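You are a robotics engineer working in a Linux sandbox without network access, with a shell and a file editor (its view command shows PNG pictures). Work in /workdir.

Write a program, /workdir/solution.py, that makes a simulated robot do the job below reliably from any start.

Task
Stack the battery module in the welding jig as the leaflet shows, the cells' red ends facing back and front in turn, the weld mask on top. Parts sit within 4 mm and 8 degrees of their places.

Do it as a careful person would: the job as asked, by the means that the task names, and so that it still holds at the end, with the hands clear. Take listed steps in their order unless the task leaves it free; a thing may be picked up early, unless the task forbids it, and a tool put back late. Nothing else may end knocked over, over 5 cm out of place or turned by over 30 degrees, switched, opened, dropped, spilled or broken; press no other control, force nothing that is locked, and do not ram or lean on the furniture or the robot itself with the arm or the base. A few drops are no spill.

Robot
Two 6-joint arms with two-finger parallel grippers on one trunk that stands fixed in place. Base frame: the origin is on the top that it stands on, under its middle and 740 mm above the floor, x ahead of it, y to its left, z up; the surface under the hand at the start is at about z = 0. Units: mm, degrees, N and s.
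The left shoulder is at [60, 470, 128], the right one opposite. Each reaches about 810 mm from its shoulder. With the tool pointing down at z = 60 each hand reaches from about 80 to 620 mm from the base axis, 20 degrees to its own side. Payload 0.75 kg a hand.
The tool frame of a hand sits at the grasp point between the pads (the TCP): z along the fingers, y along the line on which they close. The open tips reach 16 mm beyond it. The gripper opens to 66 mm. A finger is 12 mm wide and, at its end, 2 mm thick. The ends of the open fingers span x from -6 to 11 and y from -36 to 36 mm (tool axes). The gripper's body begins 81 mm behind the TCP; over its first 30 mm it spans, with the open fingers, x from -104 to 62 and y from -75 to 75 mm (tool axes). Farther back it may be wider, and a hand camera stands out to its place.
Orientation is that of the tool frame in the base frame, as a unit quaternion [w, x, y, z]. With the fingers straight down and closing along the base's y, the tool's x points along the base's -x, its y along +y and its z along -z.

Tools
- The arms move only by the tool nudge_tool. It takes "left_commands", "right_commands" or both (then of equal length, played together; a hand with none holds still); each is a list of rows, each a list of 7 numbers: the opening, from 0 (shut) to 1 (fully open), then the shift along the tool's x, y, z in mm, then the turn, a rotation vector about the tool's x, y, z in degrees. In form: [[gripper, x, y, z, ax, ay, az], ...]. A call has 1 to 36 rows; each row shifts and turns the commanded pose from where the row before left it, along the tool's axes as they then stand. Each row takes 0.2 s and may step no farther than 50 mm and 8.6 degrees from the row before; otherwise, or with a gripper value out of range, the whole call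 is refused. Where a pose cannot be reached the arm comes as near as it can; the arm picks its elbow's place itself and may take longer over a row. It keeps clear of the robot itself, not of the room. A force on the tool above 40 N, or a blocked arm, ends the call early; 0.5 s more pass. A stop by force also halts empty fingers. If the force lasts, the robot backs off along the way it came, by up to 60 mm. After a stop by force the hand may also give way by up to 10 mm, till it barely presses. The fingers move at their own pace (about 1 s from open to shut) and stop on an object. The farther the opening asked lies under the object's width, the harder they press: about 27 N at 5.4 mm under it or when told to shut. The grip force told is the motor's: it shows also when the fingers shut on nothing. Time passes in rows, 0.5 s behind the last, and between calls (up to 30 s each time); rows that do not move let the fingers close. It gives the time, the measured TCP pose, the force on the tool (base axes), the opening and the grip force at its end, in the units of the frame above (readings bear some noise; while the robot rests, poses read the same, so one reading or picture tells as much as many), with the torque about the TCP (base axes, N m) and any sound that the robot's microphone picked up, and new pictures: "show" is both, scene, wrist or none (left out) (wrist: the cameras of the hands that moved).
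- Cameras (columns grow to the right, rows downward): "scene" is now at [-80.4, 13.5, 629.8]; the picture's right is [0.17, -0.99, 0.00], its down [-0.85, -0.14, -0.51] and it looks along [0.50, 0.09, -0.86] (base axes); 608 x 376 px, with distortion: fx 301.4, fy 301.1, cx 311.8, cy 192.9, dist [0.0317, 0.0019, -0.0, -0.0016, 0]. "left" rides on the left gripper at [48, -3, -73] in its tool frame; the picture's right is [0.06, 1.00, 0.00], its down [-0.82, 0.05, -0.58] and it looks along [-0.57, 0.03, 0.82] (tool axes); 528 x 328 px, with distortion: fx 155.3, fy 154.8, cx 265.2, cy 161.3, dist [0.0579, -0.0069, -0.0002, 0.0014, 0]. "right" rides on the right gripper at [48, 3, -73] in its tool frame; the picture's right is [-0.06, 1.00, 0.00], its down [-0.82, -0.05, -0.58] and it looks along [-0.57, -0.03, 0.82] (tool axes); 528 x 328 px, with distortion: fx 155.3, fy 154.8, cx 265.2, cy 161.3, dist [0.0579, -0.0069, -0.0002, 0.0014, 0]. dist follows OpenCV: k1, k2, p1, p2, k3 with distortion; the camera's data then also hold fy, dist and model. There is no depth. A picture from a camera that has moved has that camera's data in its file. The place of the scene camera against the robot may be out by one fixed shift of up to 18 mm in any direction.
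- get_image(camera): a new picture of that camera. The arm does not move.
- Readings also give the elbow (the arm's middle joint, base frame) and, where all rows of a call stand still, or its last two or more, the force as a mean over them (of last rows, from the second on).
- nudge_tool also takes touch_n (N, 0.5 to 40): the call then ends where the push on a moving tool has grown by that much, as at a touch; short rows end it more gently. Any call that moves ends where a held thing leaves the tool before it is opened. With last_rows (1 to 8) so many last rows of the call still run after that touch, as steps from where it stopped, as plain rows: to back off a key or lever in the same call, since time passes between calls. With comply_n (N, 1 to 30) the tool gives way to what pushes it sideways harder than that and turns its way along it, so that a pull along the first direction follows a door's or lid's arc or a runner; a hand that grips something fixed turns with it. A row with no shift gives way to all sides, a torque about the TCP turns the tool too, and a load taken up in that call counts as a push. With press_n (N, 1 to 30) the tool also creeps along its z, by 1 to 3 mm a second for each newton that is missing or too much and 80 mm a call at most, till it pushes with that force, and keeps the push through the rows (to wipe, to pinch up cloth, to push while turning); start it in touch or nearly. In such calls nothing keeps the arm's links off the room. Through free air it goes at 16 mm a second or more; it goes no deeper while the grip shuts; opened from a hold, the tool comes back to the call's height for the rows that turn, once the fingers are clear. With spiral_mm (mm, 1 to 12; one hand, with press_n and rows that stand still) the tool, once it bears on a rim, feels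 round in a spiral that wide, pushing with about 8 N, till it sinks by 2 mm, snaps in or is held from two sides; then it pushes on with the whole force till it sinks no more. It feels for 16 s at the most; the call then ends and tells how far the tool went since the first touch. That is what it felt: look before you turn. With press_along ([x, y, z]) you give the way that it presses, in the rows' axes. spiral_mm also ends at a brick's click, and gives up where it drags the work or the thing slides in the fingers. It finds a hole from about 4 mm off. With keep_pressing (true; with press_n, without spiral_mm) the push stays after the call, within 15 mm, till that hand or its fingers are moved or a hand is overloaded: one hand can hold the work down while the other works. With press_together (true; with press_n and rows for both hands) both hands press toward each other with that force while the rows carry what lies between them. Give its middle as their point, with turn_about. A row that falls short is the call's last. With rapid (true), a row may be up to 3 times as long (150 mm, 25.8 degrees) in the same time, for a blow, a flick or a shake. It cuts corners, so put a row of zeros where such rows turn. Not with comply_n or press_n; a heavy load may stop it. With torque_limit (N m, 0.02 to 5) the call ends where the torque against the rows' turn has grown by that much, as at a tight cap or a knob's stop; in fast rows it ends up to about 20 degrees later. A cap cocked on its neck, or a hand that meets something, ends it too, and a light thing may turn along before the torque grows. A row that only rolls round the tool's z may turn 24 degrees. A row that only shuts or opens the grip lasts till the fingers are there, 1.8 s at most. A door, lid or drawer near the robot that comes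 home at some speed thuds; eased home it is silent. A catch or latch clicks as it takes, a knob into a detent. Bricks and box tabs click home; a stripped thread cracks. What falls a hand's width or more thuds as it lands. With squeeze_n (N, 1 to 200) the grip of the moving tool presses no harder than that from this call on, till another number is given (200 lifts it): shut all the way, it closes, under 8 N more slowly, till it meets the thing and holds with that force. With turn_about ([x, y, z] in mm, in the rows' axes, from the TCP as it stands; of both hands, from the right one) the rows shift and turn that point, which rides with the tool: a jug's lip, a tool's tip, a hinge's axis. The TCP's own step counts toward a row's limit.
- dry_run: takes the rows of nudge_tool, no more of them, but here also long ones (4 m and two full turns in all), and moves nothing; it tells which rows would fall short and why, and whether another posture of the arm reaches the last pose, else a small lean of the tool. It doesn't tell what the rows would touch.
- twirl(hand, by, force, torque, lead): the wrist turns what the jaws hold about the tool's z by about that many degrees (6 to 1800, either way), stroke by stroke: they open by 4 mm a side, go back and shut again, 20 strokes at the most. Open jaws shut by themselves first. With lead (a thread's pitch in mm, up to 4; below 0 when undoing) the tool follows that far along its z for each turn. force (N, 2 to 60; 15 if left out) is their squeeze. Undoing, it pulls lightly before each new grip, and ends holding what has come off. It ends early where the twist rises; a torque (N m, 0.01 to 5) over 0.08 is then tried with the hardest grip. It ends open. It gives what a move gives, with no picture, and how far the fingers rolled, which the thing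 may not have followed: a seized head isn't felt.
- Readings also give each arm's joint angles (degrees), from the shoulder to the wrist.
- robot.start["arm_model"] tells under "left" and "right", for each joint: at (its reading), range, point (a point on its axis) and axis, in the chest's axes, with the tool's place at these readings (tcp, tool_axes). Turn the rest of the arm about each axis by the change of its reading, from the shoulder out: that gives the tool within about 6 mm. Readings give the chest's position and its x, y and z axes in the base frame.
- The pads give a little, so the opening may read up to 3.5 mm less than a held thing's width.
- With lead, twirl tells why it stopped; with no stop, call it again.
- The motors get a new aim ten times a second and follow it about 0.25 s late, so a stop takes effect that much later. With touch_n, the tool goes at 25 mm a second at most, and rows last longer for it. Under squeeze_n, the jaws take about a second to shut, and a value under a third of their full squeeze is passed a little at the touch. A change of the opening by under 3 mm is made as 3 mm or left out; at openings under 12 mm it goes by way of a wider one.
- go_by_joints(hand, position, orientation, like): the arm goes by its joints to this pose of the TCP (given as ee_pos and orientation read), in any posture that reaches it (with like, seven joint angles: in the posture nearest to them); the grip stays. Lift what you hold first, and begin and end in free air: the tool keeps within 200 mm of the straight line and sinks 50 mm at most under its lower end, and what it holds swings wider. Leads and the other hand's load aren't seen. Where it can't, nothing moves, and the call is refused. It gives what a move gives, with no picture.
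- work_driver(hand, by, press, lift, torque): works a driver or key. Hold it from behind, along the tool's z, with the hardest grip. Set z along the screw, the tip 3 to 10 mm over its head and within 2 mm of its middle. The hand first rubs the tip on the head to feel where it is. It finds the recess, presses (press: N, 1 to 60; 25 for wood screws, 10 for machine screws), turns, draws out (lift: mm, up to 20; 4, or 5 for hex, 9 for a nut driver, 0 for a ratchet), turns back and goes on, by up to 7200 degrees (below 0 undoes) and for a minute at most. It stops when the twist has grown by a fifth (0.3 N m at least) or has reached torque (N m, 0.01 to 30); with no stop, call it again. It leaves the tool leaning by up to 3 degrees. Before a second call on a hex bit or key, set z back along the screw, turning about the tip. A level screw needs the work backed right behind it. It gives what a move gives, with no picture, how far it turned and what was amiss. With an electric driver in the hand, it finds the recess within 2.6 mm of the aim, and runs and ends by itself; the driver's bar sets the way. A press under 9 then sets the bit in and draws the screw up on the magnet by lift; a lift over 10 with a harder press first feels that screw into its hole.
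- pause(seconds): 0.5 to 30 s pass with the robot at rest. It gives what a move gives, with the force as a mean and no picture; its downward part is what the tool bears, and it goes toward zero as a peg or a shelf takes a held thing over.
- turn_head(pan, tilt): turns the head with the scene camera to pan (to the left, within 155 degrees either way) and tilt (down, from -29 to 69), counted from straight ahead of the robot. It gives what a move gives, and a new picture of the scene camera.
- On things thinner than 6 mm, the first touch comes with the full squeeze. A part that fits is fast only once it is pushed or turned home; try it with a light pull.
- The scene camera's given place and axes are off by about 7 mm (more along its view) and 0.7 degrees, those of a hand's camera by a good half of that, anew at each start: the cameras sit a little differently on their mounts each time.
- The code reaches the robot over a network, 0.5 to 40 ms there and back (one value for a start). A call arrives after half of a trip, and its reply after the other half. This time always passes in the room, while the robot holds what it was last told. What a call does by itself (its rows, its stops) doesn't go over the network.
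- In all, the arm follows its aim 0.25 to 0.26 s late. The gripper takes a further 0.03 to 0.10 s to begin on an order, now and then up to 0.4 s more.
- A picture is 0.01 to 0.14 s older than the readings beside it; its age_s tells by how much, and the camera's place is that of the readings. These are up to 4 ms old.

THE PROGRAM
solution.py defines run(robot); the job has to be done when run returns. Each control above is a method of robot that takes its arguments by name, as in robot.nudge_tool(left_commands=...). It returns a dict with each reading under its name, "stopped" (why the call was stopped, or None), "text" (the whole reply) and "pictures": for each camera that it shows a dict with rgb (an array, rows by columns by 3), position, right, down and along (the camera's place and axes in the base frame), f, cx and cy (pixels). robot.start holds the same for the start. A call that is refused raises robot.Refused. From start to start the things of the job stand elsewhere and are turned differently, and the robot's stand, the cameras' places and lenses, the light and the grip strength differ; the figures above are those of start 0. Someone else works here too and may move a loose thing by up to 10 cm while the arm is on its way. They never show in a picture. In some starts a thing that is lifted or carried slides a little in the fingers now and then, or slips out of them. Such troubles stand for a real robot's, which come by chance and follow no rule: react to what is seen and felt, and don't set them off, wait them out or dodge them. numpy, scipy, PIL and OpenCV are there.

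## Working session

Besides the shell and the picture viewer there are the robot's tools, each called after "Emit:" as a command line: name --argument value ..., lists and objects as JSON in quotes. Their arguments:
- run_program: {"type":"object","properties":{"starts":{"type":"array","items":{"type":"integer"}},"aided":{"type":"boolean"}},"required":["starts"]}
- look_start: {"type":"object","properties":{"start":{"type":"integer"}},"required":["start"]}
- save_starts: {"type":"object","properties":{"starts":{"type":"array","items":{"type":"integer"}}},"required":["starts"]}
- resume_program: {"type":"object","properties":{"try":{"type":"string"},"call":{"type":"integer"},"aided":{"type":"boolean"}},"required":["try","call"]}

Start 0 reads:
time: 0.0
left_ee_pos: [327.6, 260.3, 282.9]
left_orientation: [-0.008, 0.001, 1.0, 0.006]
left_contact_force: [-0.3, 0.1, 0.2]
left_moment: [-0.02, 0.0, -0.01]
left_gripper_width: 66.0
left_grasp_force: 0.0
left_joint angles: [38.1, -2.1, 0.0, 82.0, 0.0, 101.3, 37.9]
left_elbow: [98.0, 439.9, 429.9]
right_ee_pos: [275.0, -85.1, 281.0]
right_orientation: [-0.006, -0.005, 1.0, -0.01]
right_contact_force: [-0.4, -0.2, -0.1]
right_moment: [0.03, -0.02, 0.03]
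right_gripper_width: 66.0
right_grasp_force: 0.1
right_joint angles: [60.8, 20.2, 0.0, 52.0, 0.1, 109.1, 60.3]
right_elbow: [137.8, -331.1, 389.0]
chest position: [-0.0, 0.1, 128.0]
chest axes: [[1.0, 0.0004, 0.0], [-0.0004, 1.0, 0.0], [0.0, 0.0, 1.0]]
head pan, tilt: [9.6, 59.4]
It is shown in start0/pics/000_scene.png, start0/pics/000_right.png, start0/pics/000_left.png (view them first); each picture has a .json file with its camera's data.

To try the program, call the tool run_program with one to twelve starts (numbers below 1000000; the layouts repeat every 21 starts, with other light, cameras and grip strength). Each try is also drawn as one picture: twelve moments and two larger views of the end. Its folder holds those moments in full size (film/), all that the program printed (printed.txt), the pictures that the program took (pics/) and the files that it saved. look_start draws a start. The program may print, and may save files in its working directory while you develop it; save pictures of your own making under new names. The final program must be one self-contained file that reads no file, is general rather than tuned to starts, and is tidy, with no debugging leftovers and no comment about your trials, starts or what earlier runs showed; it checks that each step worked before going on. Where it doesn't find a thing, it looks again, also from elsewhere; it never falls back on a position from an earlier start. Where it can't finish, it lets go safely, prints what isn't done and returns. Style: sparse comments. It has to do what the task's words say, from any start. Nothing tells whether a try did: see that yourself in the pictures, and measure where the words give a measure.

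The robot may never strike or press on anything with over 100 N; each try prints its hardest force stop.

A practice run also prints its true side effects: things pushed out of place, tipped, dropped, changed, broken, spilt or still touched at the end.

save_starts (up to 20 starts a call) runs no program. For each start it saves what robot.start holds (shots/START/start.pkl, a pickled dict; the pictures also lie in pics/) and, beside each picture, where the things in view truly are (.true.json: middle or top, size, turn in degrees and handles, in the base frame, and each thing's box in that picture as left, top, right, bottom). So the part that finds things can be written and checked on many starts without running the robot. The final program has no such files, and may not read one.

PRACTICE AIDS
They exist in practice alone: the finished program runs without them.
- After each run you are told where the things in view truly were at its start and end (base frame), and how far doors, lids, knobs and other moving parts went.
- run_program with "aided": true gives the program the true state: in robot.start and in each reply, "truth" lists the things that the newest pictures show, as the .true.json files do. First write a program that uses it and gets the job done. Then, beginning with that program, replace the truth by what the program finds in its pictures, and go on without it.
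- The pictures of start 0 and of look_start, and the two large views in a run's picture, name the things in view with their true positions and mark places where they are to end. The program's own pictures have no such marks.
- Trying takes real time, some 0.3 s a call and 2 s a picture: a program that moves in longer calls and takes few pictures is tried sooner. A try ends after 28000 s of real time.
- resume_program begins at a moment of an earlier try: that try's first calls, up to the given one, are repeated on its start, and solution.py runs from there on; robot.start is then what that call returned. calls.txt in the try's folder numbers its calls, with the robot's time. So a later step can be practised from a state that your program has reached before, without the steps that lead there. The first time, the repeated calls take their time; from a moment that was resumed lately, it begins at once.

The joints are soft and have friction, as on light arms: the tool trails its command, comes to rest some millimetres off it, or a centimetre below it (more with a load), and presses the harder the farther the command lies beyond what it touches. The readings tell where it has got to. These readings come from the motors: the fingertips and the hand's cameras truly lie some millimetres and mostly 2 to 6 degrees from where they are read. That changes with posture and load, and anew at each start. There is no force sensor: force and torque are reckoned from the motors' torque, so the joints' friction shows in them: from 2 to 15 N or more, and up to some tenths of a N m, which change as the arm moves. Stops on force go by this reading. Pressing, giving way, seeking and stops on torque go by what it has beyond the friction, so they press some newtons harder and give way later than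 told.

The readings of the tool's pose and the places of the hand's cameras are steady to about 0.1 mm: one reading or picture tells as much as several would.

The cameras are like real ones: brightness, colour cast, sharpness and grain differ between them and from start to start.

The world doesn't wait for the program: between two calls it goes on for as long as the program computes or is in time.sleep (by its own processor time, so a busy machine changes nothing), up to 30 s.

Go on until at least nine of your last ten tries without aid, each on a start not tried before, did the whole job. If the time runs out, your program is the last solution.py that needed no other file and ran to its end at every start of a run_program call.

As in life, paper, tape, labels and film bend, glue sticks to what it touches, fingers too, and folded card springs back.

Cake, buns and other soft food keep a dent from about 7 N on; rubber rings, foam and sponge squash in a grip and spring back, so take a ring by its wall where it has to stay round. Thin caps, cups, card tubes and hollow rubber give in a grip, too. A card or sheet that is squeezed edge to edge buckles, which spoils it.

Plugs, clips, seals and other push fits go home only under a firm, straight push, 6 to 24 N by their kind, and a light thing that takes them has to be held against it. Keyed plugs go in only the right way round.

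```bash
cd /workdir; ls -laR . | head -50; cat start0/pics/*.json; nproc; free -g; python3 -c "import cv2, scipy, numpy; print(cv2.__version__, scipy.__version__, numpy.__version__)"
```

```text
.:
total 16
drwxr-xr-x  4 agent agent 4096 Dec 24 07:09 .
drwxr-xr-x 22 root  root  4096 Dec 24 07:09 ..
drwxr-xr-x  2 agent agent 4096 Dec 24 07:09 pics
drwxr-xr-x  3 agent agent 4096 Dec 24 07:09 start0

./pics:
total 8
drwxr-xr-x 2 agent agent 4096 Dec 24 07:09 .
drwxr-xr-x 4 agent agent 4096 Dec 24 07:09 ..

./start0:
total 12
drwxr-xr-x 3 agent agent 4096 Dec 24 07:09 .
drwxr-xr-x 4 agent agent 4096 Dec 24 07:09 ..
drwxr-xr-x 2 agent agent 4096 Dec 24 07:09 pics

./start0/pics:
total 920
drwxr-xr-x 2 agent agent   4096 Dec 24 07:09 .
drwxr-xr-x 3 agent agent   4096 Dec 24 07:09 ..
-rw-r--r-- 1 agent agent    271 Jan  1  1970 000_left.json
-rw-r--r-- 1 agent agent 274899 Jan  1  1970 000_left.png
-rw-r--r-- 1 agent agent    276 Jan  1  1970 000_right.json
-rw-r--r-- 1 agent agent 281033 Jan  1  1970 000_right.png
-rw-r--r-- 1 agent agent    269 Jan  1  1970 000_scene.json
-rw-r--r-- 1 agent agent 359330 Jan  1  1970 000_scene.png
{"position": [280.6, 256.4, 355.6], "right": [-0.0574, 0.9982, 0.0151], "down": [0.8265, 0.039, 0.5615], "along": [0.56, 0.0447, -0.8273], "f": 155.3, "cx": 265.2, "cy": 161.3, "fy": 154.8, "dist": [0.0579, -0.0069, -0.0002, 0.0014, 0], "model": "radial", "age_s": 0.049}{"position": [227.4, -82.0, 354.3], "right": [0.0519, 0.9985, -0.0184], "down": [0.8243, -0.0324, 0.5652], "along": [0.5637, -0.0444, -0.8247], "f": 155.3, "cx": 265.2, "cy": 161.3, "fy": 154.8, "dist": [0.0579, -0.0069, -0.0002, 0.0014, 0], "model": "radial", "age_s": 0.041}{"position": [-80.4, 13.5, 629.8], "right": [0.1678, -0.9858, 0.0], "down": [-0.8482, -0.1443, -0.5097], "along":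 [0.5024, 0.0855, -0.8604], "f": 301.4, "cx": 311.8, "cy": 192.9, "fy": 301.1, "dist": [0.0317, 0.0019, -0.0, -0.0016, 0], "model": "radial", "age_s": 0.04}2
               total        used        free      shared  buff/cache   available
Mem:               3           0           3           0           0           3
Swap:              0           0           0
4.12.0 1.16.1 2.3.5
```

View /workdir/start0/pics/000_scene.png

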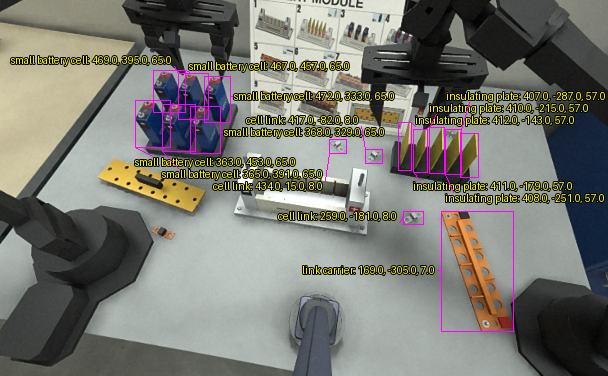

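View /workdir/start0/pics/000_right.png

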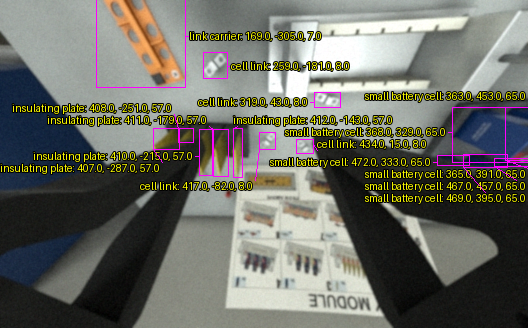

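View /workdir/start0/pics/000_left.png

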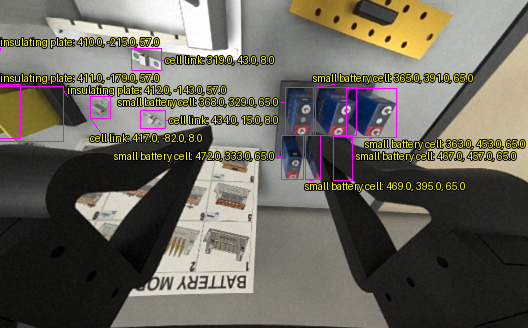

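Emit:
save_starts --starts '[0,1,2,3,4,5,6,7,8,9,10,11,12,13,14,15,16,17,18,19]'

```text
shots/0: start.pkl, pics/000_scene.true.json, pics/000_right.true.json, pics/000_left.true.json
shots/1: start.pkl, pics/000_scene.true.json, pics/000_right.true.json, pics/000_left.true.json
shots/2: start.pkl, pics/000_scene.true.json, pics/000_right.true.json, pics/000_left.true.json
shots/3: start.pkl, pics/000_scene.true.json, pics/000_right.true.json, pics/000_left.true.json
shots/4: start.pkl, pics/000_scene.true.json, pics/000_right.true.json, pics/000_left.true.json
shots/5: start.pkl, pics/000_scene.true.json, pics/000_right.true.json, pics/000_left.true.json
shots/6: start.pkl, pics/000_scene.true.json, pics/000_right.true.json, pics/000_left.true.json
shots/7: start.pkl, pics/000_scene.true.json, pics/000_right.true.json, pics/000_left.true.json
shots/8: start.pkl, pics/000_scene.true.json, pics/000_right.true.json, pics/000_left.true.json
shots/9: start.pkl, pics/000_scene.true.json, pics/000_right.true.json, pics/000_left.true.json
shots/10: start.pkl, pics/000_scene.true.json, pics/000_right.true.json, pics/000_left.true.json
shots/11: start.pkl, pics/000_scene.true.json, pics/000_right.true.json, pics/000_left.true.json
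shots/12: start.pkl, pics/000_scene.true.json, pics/000_right.true.json, pics/000_left.true.json
shots/13: start.pkl, pics/000_scene.true.json, pics/000_right.true.json, pics/000_left.true.json
shots/14: start.pkl, pics/000_scene.true.json, pics/000_right.true.json, pics/000_left.true.json
shots/15: start.pkl, pics/000_scene.true.json, pics/000_right.true.json, pics/000_left.true.json
shots/16: start.pkl, pics/000_scene.true.json, pics/000_right.true.json, pics/000_left.true.json
shots/17: start.pkl, pics/000_scene.true.json, pics/000_right.true.json, pics/000_left.true.json
shots/18: start.pkl, pics/000_scene.true.json, pics/000_right.true.json, pics/000_left.true.json
shots/19: start.pkl, pics/000_scene.true.json, pics/000_right.true.json, pics/000_left.true.json
```

```bash
cd /workdir; ls shots/0 shots/0/pics; cat shots/0/pics/000_scene.true.json; echo; python3 -c "
import pickle
d=pickle.load(open('shots/0/start.pkl','rb'))
for k,v in d.items():
    if k=='pictures':
        for c,p in v.items(): print(c,{a:(b.shape if hasattr(b,'shape') else b) for a,b in p.items()})
    else: print(k,repr(v))
"
```

```text
shots/0:
pics
start.pkl

shots/0/pics:
000_left.json
000_left.png
000_left.true.json
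000_right.json
000_right.png
000_right.true.json
000_scene.json
000_scene.png
000_scene.true.json
{"time_s": 0.0, "things": [{"name": "small battery cell", "centre": [363.0, 453.0, 65.0], "size": [28.0, 56.0, 120.0], "yaw": -88.0, "tilt": 0, "foot_top_z": [5.0, 124.0], "box": [135, 100, 170, 147]}, {"name": "small battery cell", "centre": [365.0, 391.0, 65.0], "size": [28.0, 56.0, 120.0], "yaw": -88.0, "tilt": 0, "foot_top_z": [5.0, 124.0], "box": [162, 104, 195, 151]}, {"name": "small battery cell", "centre": [368.0, 329.0, 65.0], "size": [28.0, 56.0, 120.0], "yaw": -88.0, "tilt": 0, "foot_top_z": [5.0, 124.0], "box": [190, 106, 220, 153]}, {"name": "small battery cell", "centre": [467.0, 457.0, 65.0], "size": [28.0, 56.0, 120.0], "yaw": -88.0, "tilt": 0, "foot_top_z": [5.0, 124.0], "box": [153, 70, 185, 112]}, {"name": "small battery cell", "centre": [469.0, 395.0, 65.0], "size": [28.0, 56.0, 120.0], "yaw": -88.0, "tilt": 0, "foot_top_z": [5.0, 124.0], "box": [178, 73, 208, 119]}, {"name": "small battery cell", "centre": [472.0, 333.0, 65.0], "size": [28.0, 56.0, 120.0], "yaw": -88.0, "tilt": 0, "foot_top_z": [5.0, 124.0], "box": [204, 76, 230, 122]}, {"name": "insulating plate", "centre": [412.0, -143.0, 57.0], "size": [3.0, 66.0, 102.0], "yaw": -92.0, "tilt": 1, "foot_top_z": [6.0, 108.0], "box": [398, 122, 411, 170]}, {"name": "insulating plate", "centre": [411.0, -179.0, 57.0], "size": [3.0, 66.0, 102.0], "yaw": -92.0, "tilt": 1, "foot_top_z": [6.0, 108.0], "box": [413, 129, 427, 172]}, {"name": "insulating plate", "centre": [410.0, -215.0, 57.0], "size": [3.0, 66.0, 102.0], "yaw": -92.0, "tilt": 1, "foot_top_z": [6.0, 108.0], "box": [429, 127, 444, 173]}, {"name": "insulating plate", "centre": [408.0, -251.0, 57.0], "size": [3.0, 66.0, 102.0], "yaw": -92.0, "tilt":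 1, "foot_top_z": [6.0, 108.0], "box": [445, 129, 461, 174]}, {"name": "insulating plate", "centre": [407.0, -287.0, 57.0], "size": [3.0, 66.0, 102.0], "yaw": -92.0, "tilt": 1, "foot_top_z": [6.0, 108.0], "box": [460, 133, 478, 177]}, {"name": "link carrier", "centre": [169.0, -305.0, 7.0], "size": [248.0, 60.0, 13.0], "yaw": -166.0, "tilt": 0, "foot_top_z": [0.0, 13.0], "box": [441, 211, 513, 331]}, {"name": "cell link", "centre": [319.0, 43.0, 8.0], "size": [48.0, 15.0, 15.0], "yaw": 73.0, "tilt": 0, "foot_top_z": [0.0, 15.0]}, {"name": "cell link", "centre": [434.0, 15.0, 8.0], "size": [48.0, 15.0, 15.0], "yaw": -130.0, "tilt": 0, "foot_top_z": [0.0, 15.0], "box": [329, 139, 346, 153]}, {"name": "cell link", "centre": [259.0, -181.0, 8.0], "size": [48.0, 15.0, 15.0], "yaw": 126.0, "tilt": 0, "foot_top_z": [0.0, 15.0], "box": [403, 211, 423, 224]}, {"name": "cell link", "centre": [417.0, -82.0, 8.0], "size": [48.0, 15.0, 15.0], "yaw": 140.0, "tilt": 0, "foot_top_z": [0.0, 15.0], "box": [365, 149, 382, 163]}]}
stopped None
text 'time: 0.0\nleft_ee_pos: [327.6, 260.3, 282.9]\nleft_orientation: [-0.008, 0.001, 1.0, 0.006]\nleft_contact_force: [-0.3, 0.1, 0.2]\nleft_moment: [-0.02, 0.0, -0.01]\nleft_gripper_width: 66.0\nleft_grasp_force: 0.0\nleft_joint angles: [38.1, -2.1, 0.0, 82.0, 0.0, 101.3, 37.9]\nleft_elbow: [98.0, 439.9, 429.9]\nright_ee_pos: [275.0, -85.1, 281.0]\nright_orientation: [-0.006, -0.005, 1.0, -0.01]\nright_contact_force: [-0.4, -0.2, -0.1]\nright_moment: [0.03, -0.02, 0.03]\nright_gripper_width: 66.0\nright_grasp_force: 0.1\nright_joint angles: [60.8, 20.2, 0.0, 52.0, 0.1, 109.1, 60.3]\nright_elbow: [137.8, -331.1, 389.0]\nchest position: [-0.0, 0.1, 128.0]\nchest axes: [[1.0, 0.0004, 0.0], [-0.0004, 1.0, 0.0], [0.0, 0.0, 1.0]]\nhead pan, tilt: [9.6, 59.4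]'
time 0.0
left_ee_pos [327.6, 260.3, 282.9]
left_orientation [-0.008, 0.001, 1.0, 0.006]
left_contact_force [-0.3, 0.1, 0.2]
left_moment [-0.02, 0.0, -0.01]
left_gripper_width 66.0
left_grasp_force 0.0
left_joint angles [38.1, -2.1, 0.0, 82.0, 0.0, 101.3, 37.9]
left_elbow [98.0, 439.9, 429.9]
right_ee_pos [275.0, -85.1, 281.0]
right_orientation [-0.006, -0.005, 1.0, -0.01]
right_contact_force [-0.4, -0.2, -0.1]
right_moment [0.03, -0.02, 0.03]
right_gripper_width 66.0
right_grasp_force 0.1
right_joint angles [60.8, 20.2, 0.0, 52.0, 0.1, 109.1, 60.3]
right_elbow [137.8, -331.1, 389.0]
chest position [-0.0, 0.1, 128.0]
chest axes [[1.0, 0.0004, 0.0], [-0.0004, 1.0, 0.0], [0.0, 0.0, 1.0]]
head pan, tilt [9.6, 59.4]
scene {'position': (3,), 'right': (3,), 'down': (3,), 'along': (3,), 'f': 301.4, 'cx': 311.8, 'cy': 192.9, 'fy': 301.1, 'dist': (5,), 'model': 'radial', 'age_s': 0.04, 'rgb': (376, 608, 3)}
right {'position': (3,), 'right': (3,), 'down': (3,), 'along': (3,), 'f': 155.3, 'cx': 265.2, 'cy': 161.3, 'fy': 154.8, 'dist': (5,), 'model': 'radial', 'age_s': 0.041, 'rgb': (328, 528, 3)}
left {'position': (3,), 'right': (3,), 'down': (3,), 'along': (3,), 'f': 155.3, 'cx': 265.2, 'cy': 161.3, 'fy': 154.8, 'dist': (5,), 'model': 'radial', 'age_s': 0.049, 'rgb': (328, 528, 3)}
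arm_model {'left': {'at': [38.08, -2.06, 0.0, 81.98, 0.01, 101.26, 37.92], 'range': [[-175.0, 175.0], [-104.0, 70.0], [0.0, 0.0], [2.0, 178.0], [-175.0, 175.0], [-105.0, 126.0], [-175.0, 175.0]], 'point': [[60.0, 470.0, -48.0], [60.0, 470.0, 0.0], [60.0, 470.0, 0.0], [98.4, 439.9, 302.0], [253.4, 318.5, 337.0], [330.9, 257.8, 354.5], [329.2, 259.1, 249.8]], 'axis': [[0.0, 0.0, -1.0], [0.6168, 0.7871, 0.0], [0.0, 0.0, 0.0], [0.6168, 0.7871, 0.0], [-0.775, 0.6073, -0.175], [0.6168, 0.7871, -0.0001], [0.0163, -0.0127, 0.9998]], 'slides': [False, False, False, False, False, False, False], 'tcp': [327.7, 260.3, 154.8], 'tool_axes': [[-0.9999, 0.002, 0.0156], [0.0022, 0.9999, 0.0126], [-0.0155, 0.0127, -0.9998]]}, 'right': {'at': [60.8, 20.22, 0.0, 51.97, 0.06, 109.12, 60.32], 'range': [[-175.0, 175.0], [-104.0, 70.0], [0.0, 0.0], [2.0, 178.0], [-175.0, 175.0], [-105.0, 126.0], [-175.0, 175.0]], 'point': [[60.0, -470.0, -48.0], [60.0, -470.0, 0.0], [60.0, -470.0, 0.0], [137.9, -330.7, 261.0], [230.8, -164.5, 322.1], [277.2, -81.4, 352.7], [276.0, -83.4, 248.0]], 'axis': [[0.0, 0.0, 1.0], [-0.8729, 0.4879, 0.0], [0.0, 0.0, 0.0], [-0.8729, 0.4879, 0.0], [0.4645, 0.8311, 0.3059], [-0.8731, 0.4876, 0.001], [-0.012, -0.0195, -0.9997]], 'slides': [False, False, False, False, False, False, False], 'tcp': [274.9, -85.3, 153.0], 'tool_axes': [[-0.9999, -0.0078, 0.0114], [-0.008, 0.9998, -0.0194], [-0.0112, -0.0195, -0.9997]]}}
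```

```bash
cd /workdir; python3 -c "
import cv2
im=cv2.imread('shots/0/pics/000_scene.png')
cv2.imwrite('pics/a.png',cv2.resize(im,None,fx=3,fy=3,interpolation=cv2.INTER_CUBIC))
"
```

```text
(no output)
```

View /workdir/pics/a.png

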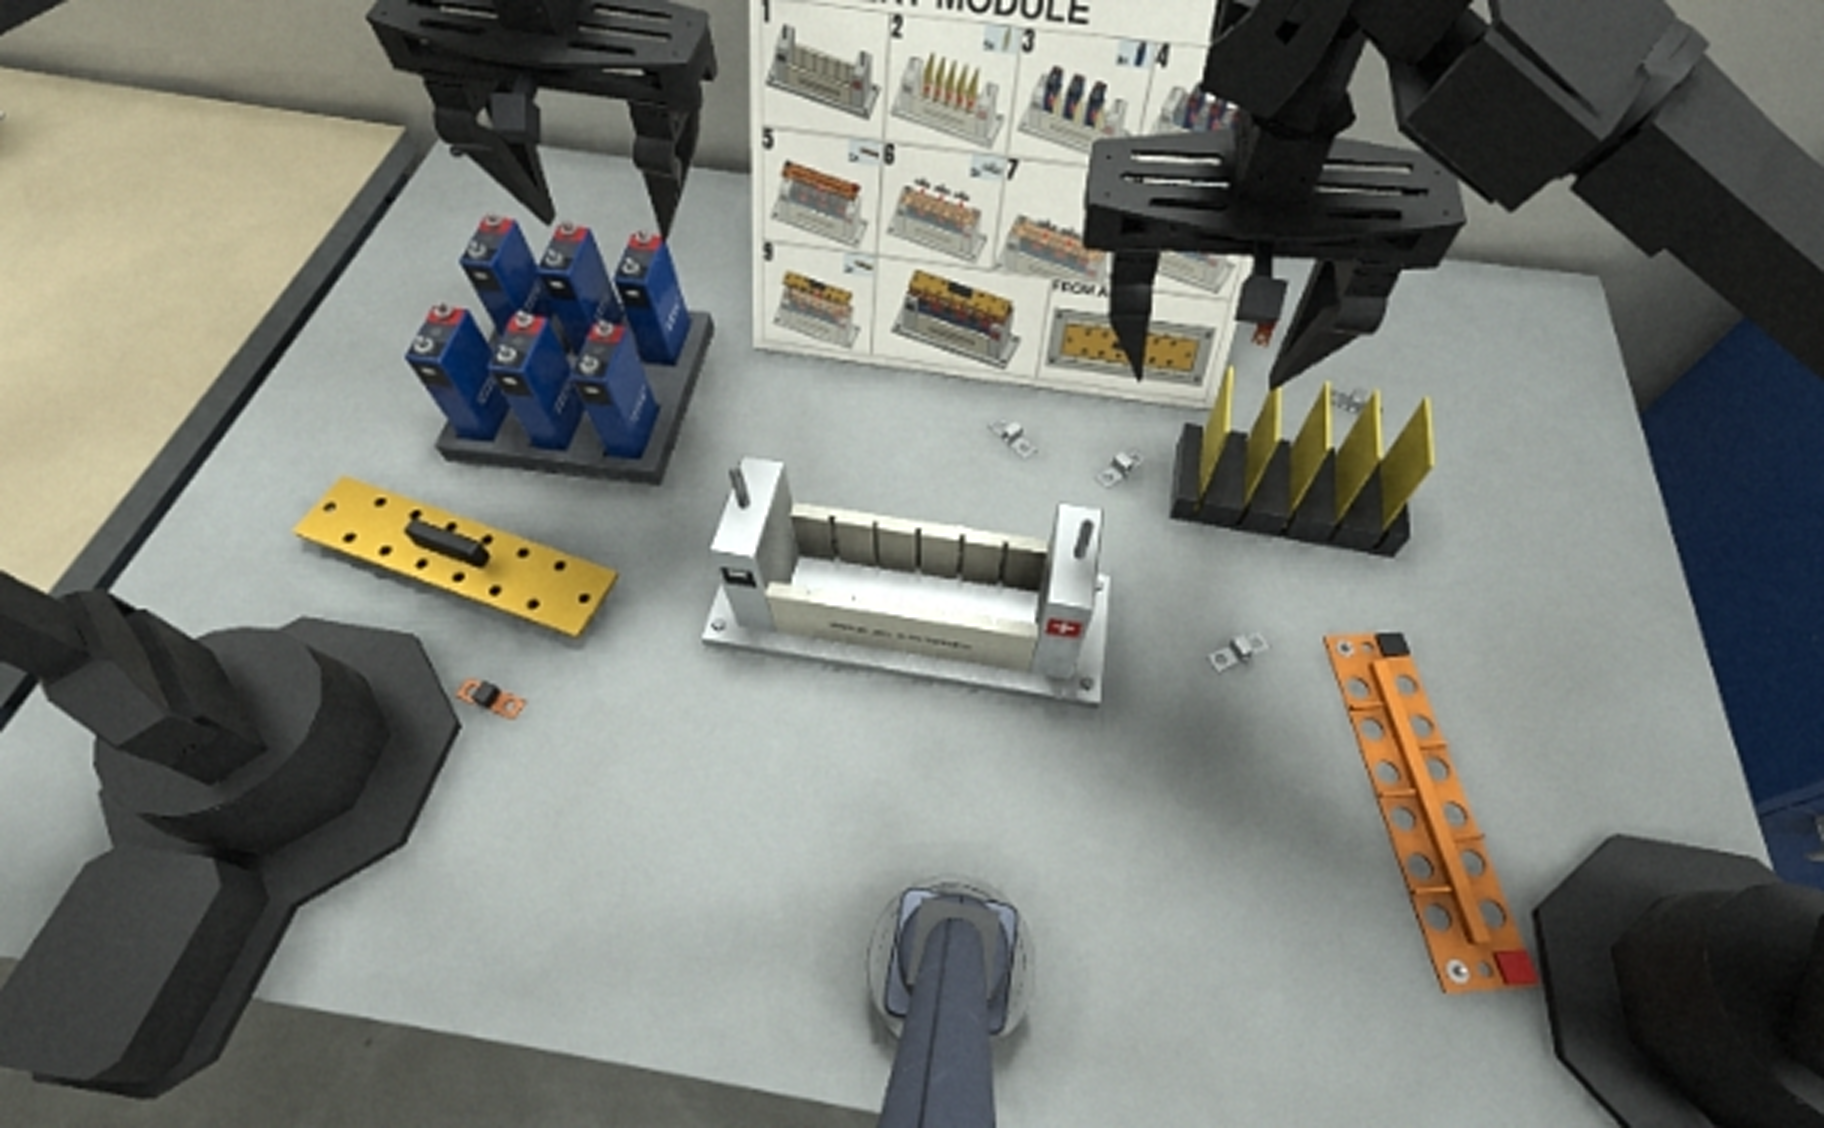

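```bash
cd /workdir; python3 -c "
import cv2, numpy as np
for k in range(2):
    ims=[cv2.imread(f'shots/{i}/pics/000_scene.png') for i in range(1+9*k,10+9*k)]
    m=np.vstack([np.hstack(ims[j*3:j*3+3]) for j in range(3)])
    cv2.imwrite(f'pics/m{k}.png',m)
"
python3 -c "
import json,glob,pickle
for i in range(20):
    d=pickle.load(open(f'shots/{i}/start.pkl','rb'))
    s=d['scene']
    print(i,d['left_ee_pos'],d['right_ee_pos'],d['chest position'],d['head pan, tilt'],s['position'],s['f'],s['rgb'].shape,d['left']['f'],d['left']['rgb'].shape,d['right']['f'], d['arm_model']['left']['point'][0])
"

```

```text
Traceback (most recent call last):
  File "<string>", line 5, in <module>
    s=d['scene']
      ~^^^^^^^^^
KeyError: 'scene'
```

View /workdir/pics/m0.png

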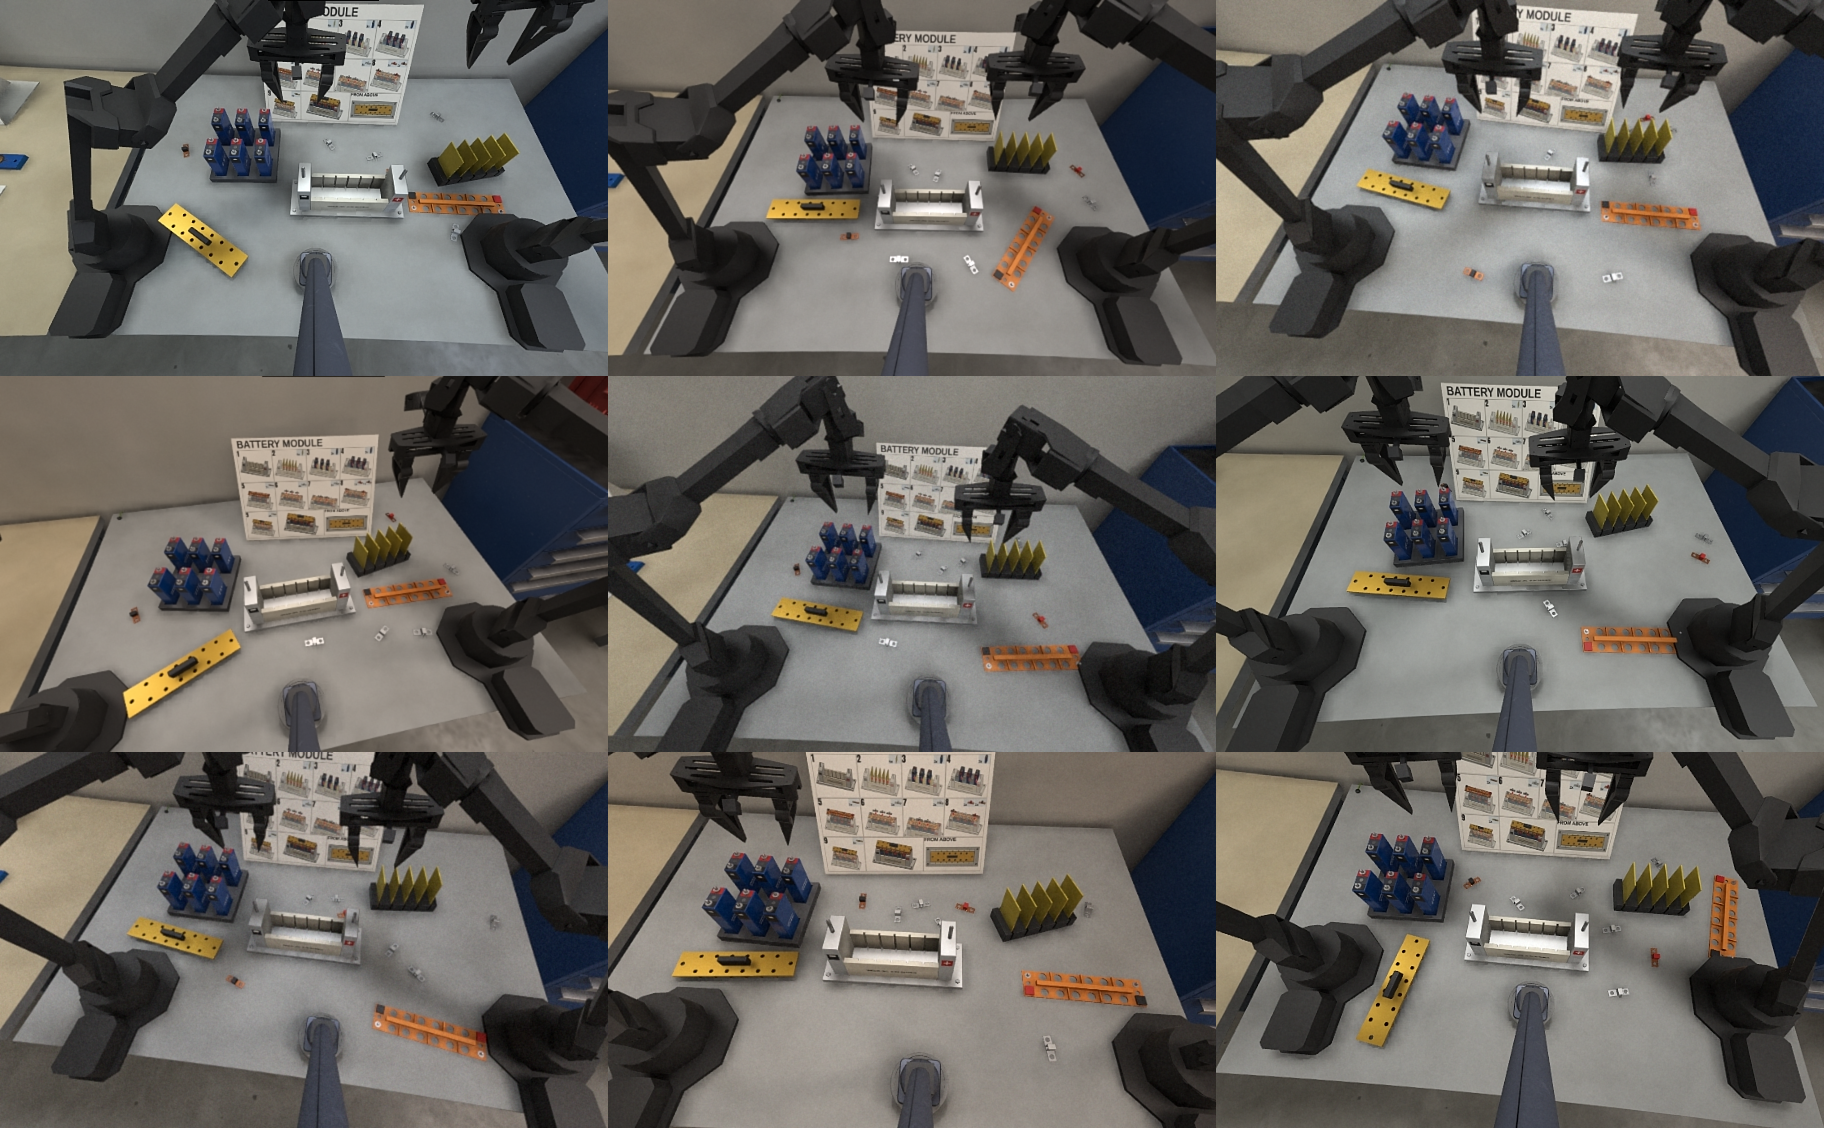

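View /workdir/pics/m1.png

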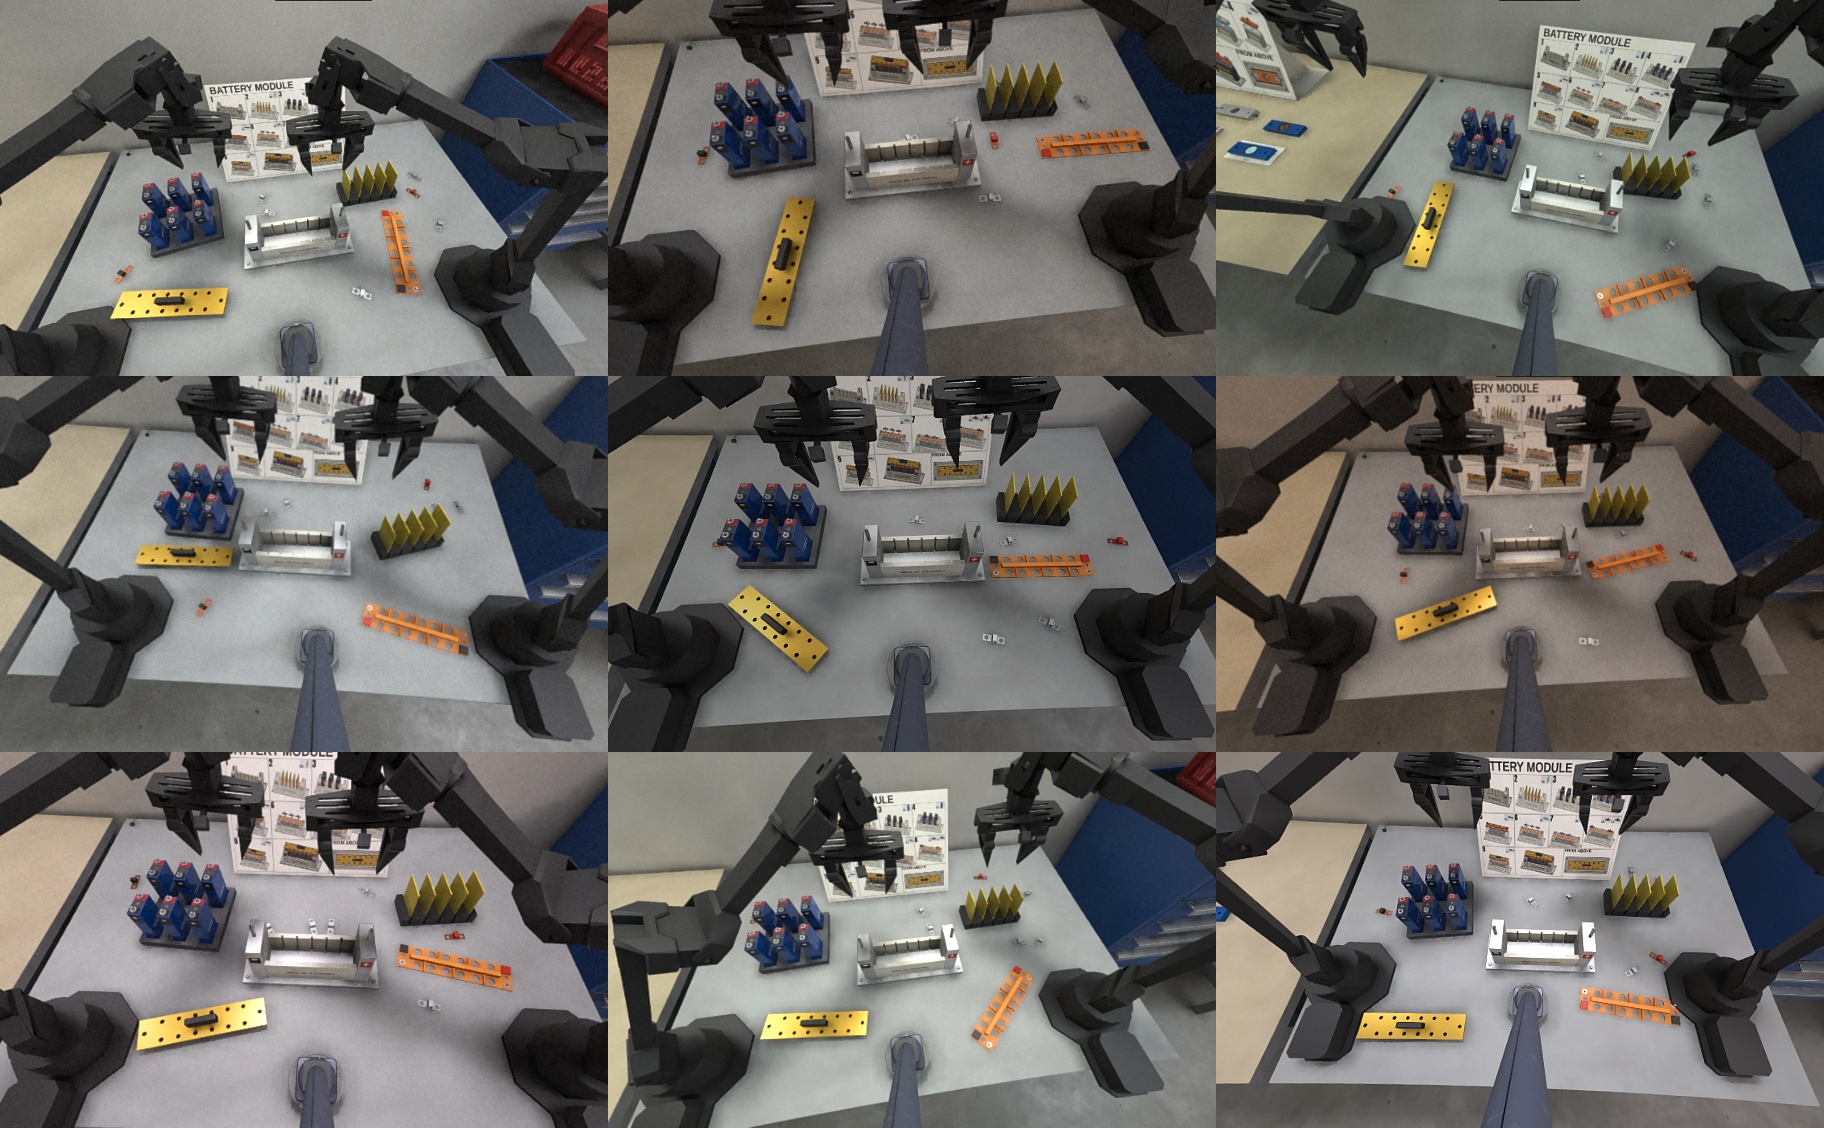

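```bash
cd /workdir; python3 -c "
import json,glob,pickle
for i in range(20):
    d=pickle.load(open(f'shots/{i}/start.pkl','rb'))
    P=d['pictures'];s=P['scene']
    print(i,d['left_ee_pos'],d['right_ee_pos'],d['chest position'],d['head pan, tilt'],s['position'],s['f'],s['rgb'].shape,P['left']['f'],P['right']['f'], d['arm_model']['left']['point'][0],d['arm_model']['right']['point'][0])
names=set()
for i in range(20):
    th={}
    for c in ['scene','left','right']:
        for t in json.load(open(f'shots/{i}/pics/000_{c}.true.json'))['things']:
            th[(t['name'],tuple(t['centre']))]=t
            names.add(t['name'])
    cells=[t for t in th.values() if 'battery cell' in t['name']]
    pl=[t for t in th.values() if 'plate' in t['name']]
    import numpy as np
    print(i,'cells',len(cells),np.mean([t['centre'] for t in cells],0).round(),set(t['yaw'] for t in cells),'pl',len(pl),np.mean([t['centre'] for t in pl],0).round(),set(t['yaw'] for t in pl))
    print('    ',[(t['name'][:12],t['centre'][:2],t['yaw']) for t in th.values() if t not in cells+pl])
print(names)
"

```

```text
0 [327.6, 260.3, 282.9] [275.0, -85.1, 281.0] [-0.0, 0.1, 128.0] [9.6, 59.4] [-80.4  13.5 629.8] 301.4 (376, 608, 3) 155.3 155.3 [60.0, 470.0, -48.0] [60.0, -470.0, -48.0]
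1 [286.1, 41.6, 280.6] [306.1, -285.9, 344.0] [-0.0, 0.0, 127.9] [1.7, 63.3] [-85.4   2.2 624.5] 242.5 (376, 608, 3) 155.3 155.3 [60.0, 470.0, -48.0] [60.0, -470.0, -48.0]
2 [280.9, 68.6, 281.4] [298.4, -190.4, 282.4] [0.2, -0.0, 128.1] [0.8, 60.9] [-81.7   1.1 627.6] 230.8 (376, 608, 3) 155.3 155.3 [60.0, 470.0, -48.0] [60.0, -470.0, -48.0]
3 [272.8, 96.5, 281.6] [305.3, -178.1, 282.2] [-0.1, 0.1, 128.0] [3.9, 62.4] [-84.2   5.2 625.7] 251.1 (376, 608, 3) 155.3 155.3 [60.0, 470.0, -48.0] [60.0, -470.0, -48.0]
4 [299.7, 471.8, 323.8] [299.3, -293.5, 317.1] [-0.0, -0.0, 127.9] [-10.5, 54.6] [-73.8 -16.1 636.8] 245.9 (376, 608, 3) 155.3 155.3 [60.0, 470.0, -48.0] [60.0, -470.0, -48.0]
5 [311.9, 168.3, 307.3] [269.3, -101.8, 281.6] [-0.1, 0.1, 128.0] [3.9, 54.0] [-71.6   6.  637.8] 233.8 (376, 608, 3) 155.3 155.3 [60.0, 470.0, -48.0] [60.0, -470.0, -48.0]
6 [307.6, 175.2, 282.4] [268.9, -102.2, 281.9] [0.1, 0.1, 128.1] [-0.7, 61.2] [-82.   -1.  627.3] 254.3 (376, 608, 3) 155.3 155.3 [60.0, 470.0, -48.0] [60.0, -470.0, -48.0]
7 [291.6, 200.4, 282.6] [282.3, -57.2, 280.9] [-0.1, -0.1, 127.9] [8.2, 63.0] [-85.9  10.7 624.8] 261.5 (376, 608, 3) 155.3 155.3 [60.0, 470.0, -48.0] [60.0, -470.0, -48.0]
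8 [321.8, 268.0, 282.6] [300.8, -470.0, 324.4] [0.1, 0.1, 127.9] [3.2, 58.6] [-78.2   4.6 630.9] 310.9 (376, 608, 3) 155.3 155.3 [60.0, 470.0, -48.0] [60.0, -470.0, -48.0]
9 [287.0, 208.1, 283.2] [284.2, -44.7, 280.9] [0.1, -0.0, 128.1] [4.5, 67.9] [-93.3   5.2 618.8] 262.4 (376, 608, 3) 155.3 155.3 [60.0, 470.0, -48.0] [60.0, -470.0, -48.0]
10 [320.0, 150.6, 281.9] [270.7, -100.0, 281.4] [-0.0, 0.1, 128.1] [-9.6, 52.2] [-70.3 -15.2 640.5] 241.0 (376, 608, 3) 155.3 155.3 [60.0, 470.0, -48.0] [60.0, -470.0, -48.0]
11 [269.4, 105.9, 281.8] [273.2, -90.2, 281.4] [-0.0, -0.1, 127.9] [-6.2, 64.7] [-88.3  -7.9 622.6] 304.0 (376, 608, 3) 155.3 155.3 [60.0, 470.0, -48.0] [60.0, -470.0, -48.0]
12 [299.8, 469.4, 323.8] [283.2, -212.1, 303.5] [-0.0, -0.1, 128.1] [12.3, 59.9] [-81.9  17.  629.1] 239.0 (376, 608, 3) 155.3 155.3 [60.0, 470.0, -48.0] [60.0, -470.0, -48.0]
13 [313.2, 164.7, 281.7] [276.3, -80.5, 280.8] [-0.1, 0.2, 128.0] [3.6, 63.5] [-86.    4.7 624.2] 255.5 (376, 608, 3) 155.3 155.3 [60.0, 470.0, -48.0] [60.0, -470.0, -48.0]
14 [267.5, 110.1, 281.7] [266.3, -113.5, 313.5] [-0.0, 0.1, 127.9] [-2.1, 63.5] [-85.8  -2.7 624.3] 275.8 (376, 608, 3) 155.3 155.3 [60.0, 470.0, -48.0] [60.0, -470.0, -48.0]
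15 [274.4, 92.2, 281.4] [256.7, -132.0, 313.1] [0.1, 0.1, 127.9] [-2.9, 62.9] [-84.8  -3.9 625. ] 239.8 (376, 608, 3) 155.3 155.3 [60.0, 470.0, -48.0] [60.0, -470.0, -48.0]
16 [312.4, 166.7, 281.5] [284.2, -44.6, 280.8] [-0.1, 0.1, 127.9] [2.0, 59.2] [-79.2   2.8 629.9] 300.6 (376, 608, 3) 155.3 155.3 [60.0, 470.0, -48.0] [60.0, -470.0, -48.0]
17 [286.5, 41.4, 281.0] [330.1, -257.2, 282.8] [-0.1, -0.2, 128.0] [-7.3, 58.9] [-79.2 -10.3 630.4] 231.6 (376, 608, 3) 155.3 155.3 [60.0, 470.0, -48.0] [60.0, -470.0, -48.0]
18 [321.6, 148.8, 281.7] [319.6, -149.9, 281.6] [-0.0, -0.1, 128.3] [1.0, 66.3] [-90.4   1.1 620.7] 231.4 (376, 608, 3) 155.3 155.3 [60.0, 470.0, -48.0] [60.0, -470.0, -48.0]
19 [285.4, 45.5, 280.7] [289.0, -203.7, 282.2] [-0.1, -0.0, 127.9] [3.8, 61.9] [-83.4   5.1 626.3] 227.7 (376, 608, 3) 155.3 155.3 [60.0, 470.0, -48.0] [60.0, -470.0, -48.0]
0 cells 6 [417. 393.  65.] {-88.0} pl 5 [ 410. -215.   57.] {-92.0}
     [('link carrier', [169.0, -305.0], -166.0), ('cell link', [319.0, 43.0], 73.0), ('cell link', [434.0, 15.0], -130.0), ('cell link', [259.0, -181.0], 126.0), ('cell link', [417.0, -82.0], 140.0)]
1 cells 6 [334. 208.  65.] {-89.0} pl 5 [ 301. -421.   57.] {-78.0}
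     [('link carrier', [191.0, -376.0], -91.0), ('cell link', [386.0, -36.0], -144.0), ('cell link', [342.0, -172.0], -67.0), ('cell link', [503.0, -391.0], -136.0), ('cell link', [110.0, -357.0], 158.0)]
2 cells 6 [345. 247.  65.] {-87.0} pl 5 [ 382. -310.   57.] {-93.0}
     [('link carrier', [109.0, -287.0], -37.0), ('cell link', [65.0, 48.0], 91.0), ('cell link', [350.0, 19.0], 35.0), ('cell link', [55.0, -138.0], -151.0), ('cell link', [328.0, -57.0], 162.0)]
3 cells 6 [390. 341.  65.] {-93.0} pl 5 [ 405. -249.   57.] {-88.0}
     [('link carrier', [201.0, -285.0], -91.0), ('cell link', [488.0, -261.0], -132.0), ('cell link', [33.0, -178.0], -73.0), ('cell link', [316.0, -309.0], 180.0), ('cell link', [377.0, -16.0], -33.0)]
4 cells 6 [372. 232.  65.] {-102.0} pl 5 [ 361. -299.   57.] {-79.0}
     [('link carrier', [228.0, -343.0], -92.0), ('cell link', [456.0, -431.0], -22.0), ('cell link', [126.0, -231.0], 127.0), ('cell link', [282.0, -511.0], 31.0), ('cell link', [136.0, -53.0], 89.0)]
5 cells 6 [389. 278.  65.] {-93.0} pl 5 [ 397. -248.   57.] {-90.0}
     [('link carrier', [113.0, -260.0], -85.0), ('cell link', [442.0, 50.0], 142.0), ('cell link', [132.0, 114.0], -99.0), ('cell link', [382.0, -35.0], 141.0), ('cell link', [418.0, -102.0], -51.0)]
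6 cells 6 [375. 254.  65.] {-85.0} pl 5 [ 424. -306.   57.] {-77.0}
     [('link carrier', [61.0, -275.0], 88.0), ('cell link', [146.0, -80.0], -151.0), ('cell link', [383.0, -18.0], -57.0), ('cell link', [345.0, -135.0], -80.0), ('cell link', [354.0, -552.0], -128.0)]
7 cells 6 [369. 372.  65.] {-91.0} pl 5 [ 422. -188.   57.] {-85.0}
     [('link carrier', [51.0, -242.0], -98.0), ('cell link', [400.0, 0.0], 92.0), ('cell link', [375.0, -446.0], 170.0), ('cell link', [389.0, 80.0], 148.0), ('cell link', [250.0, -163.0], -36.0)]
8 cells 6 [369. 378.  65.] {-93.0} pl 5 [ 385. -247.   57.] {-71.0}
     [('link carrier', [213.0, -335.0], 88.0), ('cell link', [383.0, 76.0], -180.0), ('cell link', [417.0, 21.0], 103.0), ('cell link', [426.0, -393.0], 164.0), ('cell link', [357.0, -31.0], 30.0)]
9 cells 6 [279. 336.  65.] {-88.0} pl 5 [ 308. -284.   57.] {-90.0}
     [('link carrier', [275.0, -476.0], -12.0), ('cell link', [265.0, 60.0], 44.0), ('cell link', [426.0, -323.0], -147.0), ('cell link', [212.0, -189.0], 103.0), ('cell link', [51.0, -201.0], 102.0)]
10 cells 6 [374. 284.  65.] {-81.0} pl 5 [ 393. -272.   57.] {-87.0}
     [('link carrier', [189.0, -308.0], -10.0), ('cell link', [364.0, 52.0], -104.0), ('cell link', [86.0, -169.0], 58.0), ('cell link', [426.0, 65.0], -35.0), ('cell link', [433.0, -464.0], 40.0)]
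11 cells 6 [376. 286.  65.] {-86.0} pl 5 [ 407. -305.   57.] {-92.0}
     [('link carrier', [272.0, -459.0], 88.0), ('cell link', [336.0, -30.0], 105.0), ('cell link', [373.0, -153.0], 58.0), ('cell link', [396.0, -478.0], 27.0), ('cell link', [484.0, -282.0], -78.0)]
12 cells 6 [388. 250.  65.] {-91.0} pl 5 [ 372. -253.   57.] {-85.0}
     [('link carrier', [63.0, -252.0], 117.0), ('cell link', [355.0, -432.0], 165.0), ('cell link', [464.0, -411.0], 176.0), ('cell link', [457.0, -117.0], -121.0), ('cell link', [357.0, -66.0], -157.0)]
13 cells 6 [381. 349.  65.] {-92.0} pl 5 [ 314. -234.   57.] {-72.0}
     [('link carrier', [66.0, -233.0], 76.0), ('cell link', [392.0, 172.0], 90.0), ('cell link', [434.0, -344.0], -155.0), ('cell link', [430.0, 115.0], 20.0), ('cell link', [354.0, -42.0], 31.0)]
14 cells 6 [340. 318.  65.] {-92.0} pl 5 [ 398. -333.   57.] {-97.0}
     [('link carrier', [230.0, -324.0], -91.0), ('cell link', [56.0, -179.0], -104.0), ('cell link', [305.0, -259.0], -81.0), ('cell link', [382.0, -22.0], 81.0), ('cell link', [86.0, -309.0], -119.0)]
15 cells 6 [374. 250.  65.] {-93.0} pl 5 [ 403. -309.   57.] {-90.0}
     [('link carrier', [234.0, -326.0], -78.0), ('cell link', [10.0, -171.0], -97.0), ('cell link', [489.0, -284.0], 118.0), ('cell link', [366.0, -45.0], -103.0), ('cell link', [368.0, -151.0], -80.0)]
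16 cells 6 [369. 325.  65.] {-94.0} pl 5 [ 413. -281.   57.] {-84.0}
     [('link carrier', [256.0, -304.0], -102.0), ('cell link', [354.0, 22.0], -164.0), ('cell link', [355.0, -24.0], 176.0), ('cell link', [345.0, 131.0], 34.0), ('cell link', [162.0, -236.0], -103.0)]
17 cells 6 [364. 299.  65.] {-87.0} pl 5 [ 385. -309.   57.] {-88.0}
     [('link carrier', [89.0, -268.0], -46.0), ('cell link', [460.0, -472.0], 109.0), ('cell link', [267.0, -440.0], 129.0), ('cell link', [358.0, -111.0], -173.0), ('cell link', [434.0, -92.0], -137.0)]
18 cells 6 [280. 272.  65.] {-83.0} pl 5 [ 318. -316.   57.] {-92.0}
     [('link carrier', [10.0, -259.0], 83.0), ('cell link', [104.0, -285.0], 119.0), ('cell link', [404.0, -408.0], 173.0), ('cell link', [341.0, -116.0], -42.0), ('cell link', [448.0, -327.0], -1.0)]
19 cells 6 [387. 251.  65.] {-98.0} pl 5 [ 336. -282.   57.] {-82.0}
     [('link carrier', [219.0, -345.0], -92.0), ('cell link', [371.0, -546.0], 75.0), ('cell link', [431.0, 16.0], 123.0), ('cell link', [380.0, -25.0], 112.0), ('cell link', [386.0, -89.0], 17.0)]
{'small battery cell', 'link carrier', 'cell link', 'insulating plate'}
```

```bash
mkdir -p /workdir/dev; cd /workdir; cat > dev/util.py <<'EOF'
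import numpy as np, cv2, json, pickle
def K(p): return np.array([[p['f'],0,p['cx']],[0,p.get('fy',p['f']),p['cy']],[0,0,1.]])
def Rc(p): return np.array([p['right'],p['down'],p['along']],float).T
def ray(p,uv):
    uv=np.array(uv,float).reshape(-1,1,2)
    n=cv2.undistortPointsIter(uv,K(p),np.array(p['dist'],float),None,None,(3,50,1e-9)).reshape(-1,2)
    return np.c_[n,np.ones(len(n))]@Rc(p).T
def onz(p,uv,z=0):
    d=ray(p,uv);o=np.array(p['position'],float)
    return o+d*((z-o[2])/d[:,2])[:,None]
def proj(p,X):
    X=(np.array(X,float).reshape(-1,3)-np.array(p['position']))@Rc(p)
    return cv2.projectPoints(X,np.zeros(3),np.zeros(3),K(p),np.array(p['dist'],float))[0].reshape(-1,2)
def start(i): return pickle.load(open(f'/workdir/shots/{i}/start.pkl','rb'))
EOF
python3 -c "
import sys;sys.path.insert(0,'dev')
from util import *
np.set_printoptions(precision=1,suppress=True)
p=start(0)['pictures']['scene']
print(onz(p,np.array([[753,347],[1215,408]])/3))
print('jig base',onz(p,np.array([[703,637],[1102,692],[1108,575]])/3,8))
print('mask',onz(p,np.array([[343,477],[617,572],[578,635],[293,528]])/3,8))
print('term',onz(p,np.array([[490,695],[1263,330]])/3,8))
p=start(0)['pictures']['right']
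print(onz(p,[[225,308],[380,312]],250))
"
```

```text
[[ 510.8  289.7    0. ]
 [ 507.8 -144.2    0. ]]
jig base [[201.4 242.3   8. ]
 [206.9 -63.3   8. ]
 [309.3 -60.4   8. ]]
mask [[297.3 583.2   8. ]
 [246.2 326.9   8. ]
 [187.3 336.6   8. ]
 [242.5 596.6   8. ]]
term [[ 129.5  381.5    8. ]
 [ 605.6 -185.4    8. ]]
[[ 668.1 -191.4  250. ]
 [ 667.   118.4  250. ]]
```

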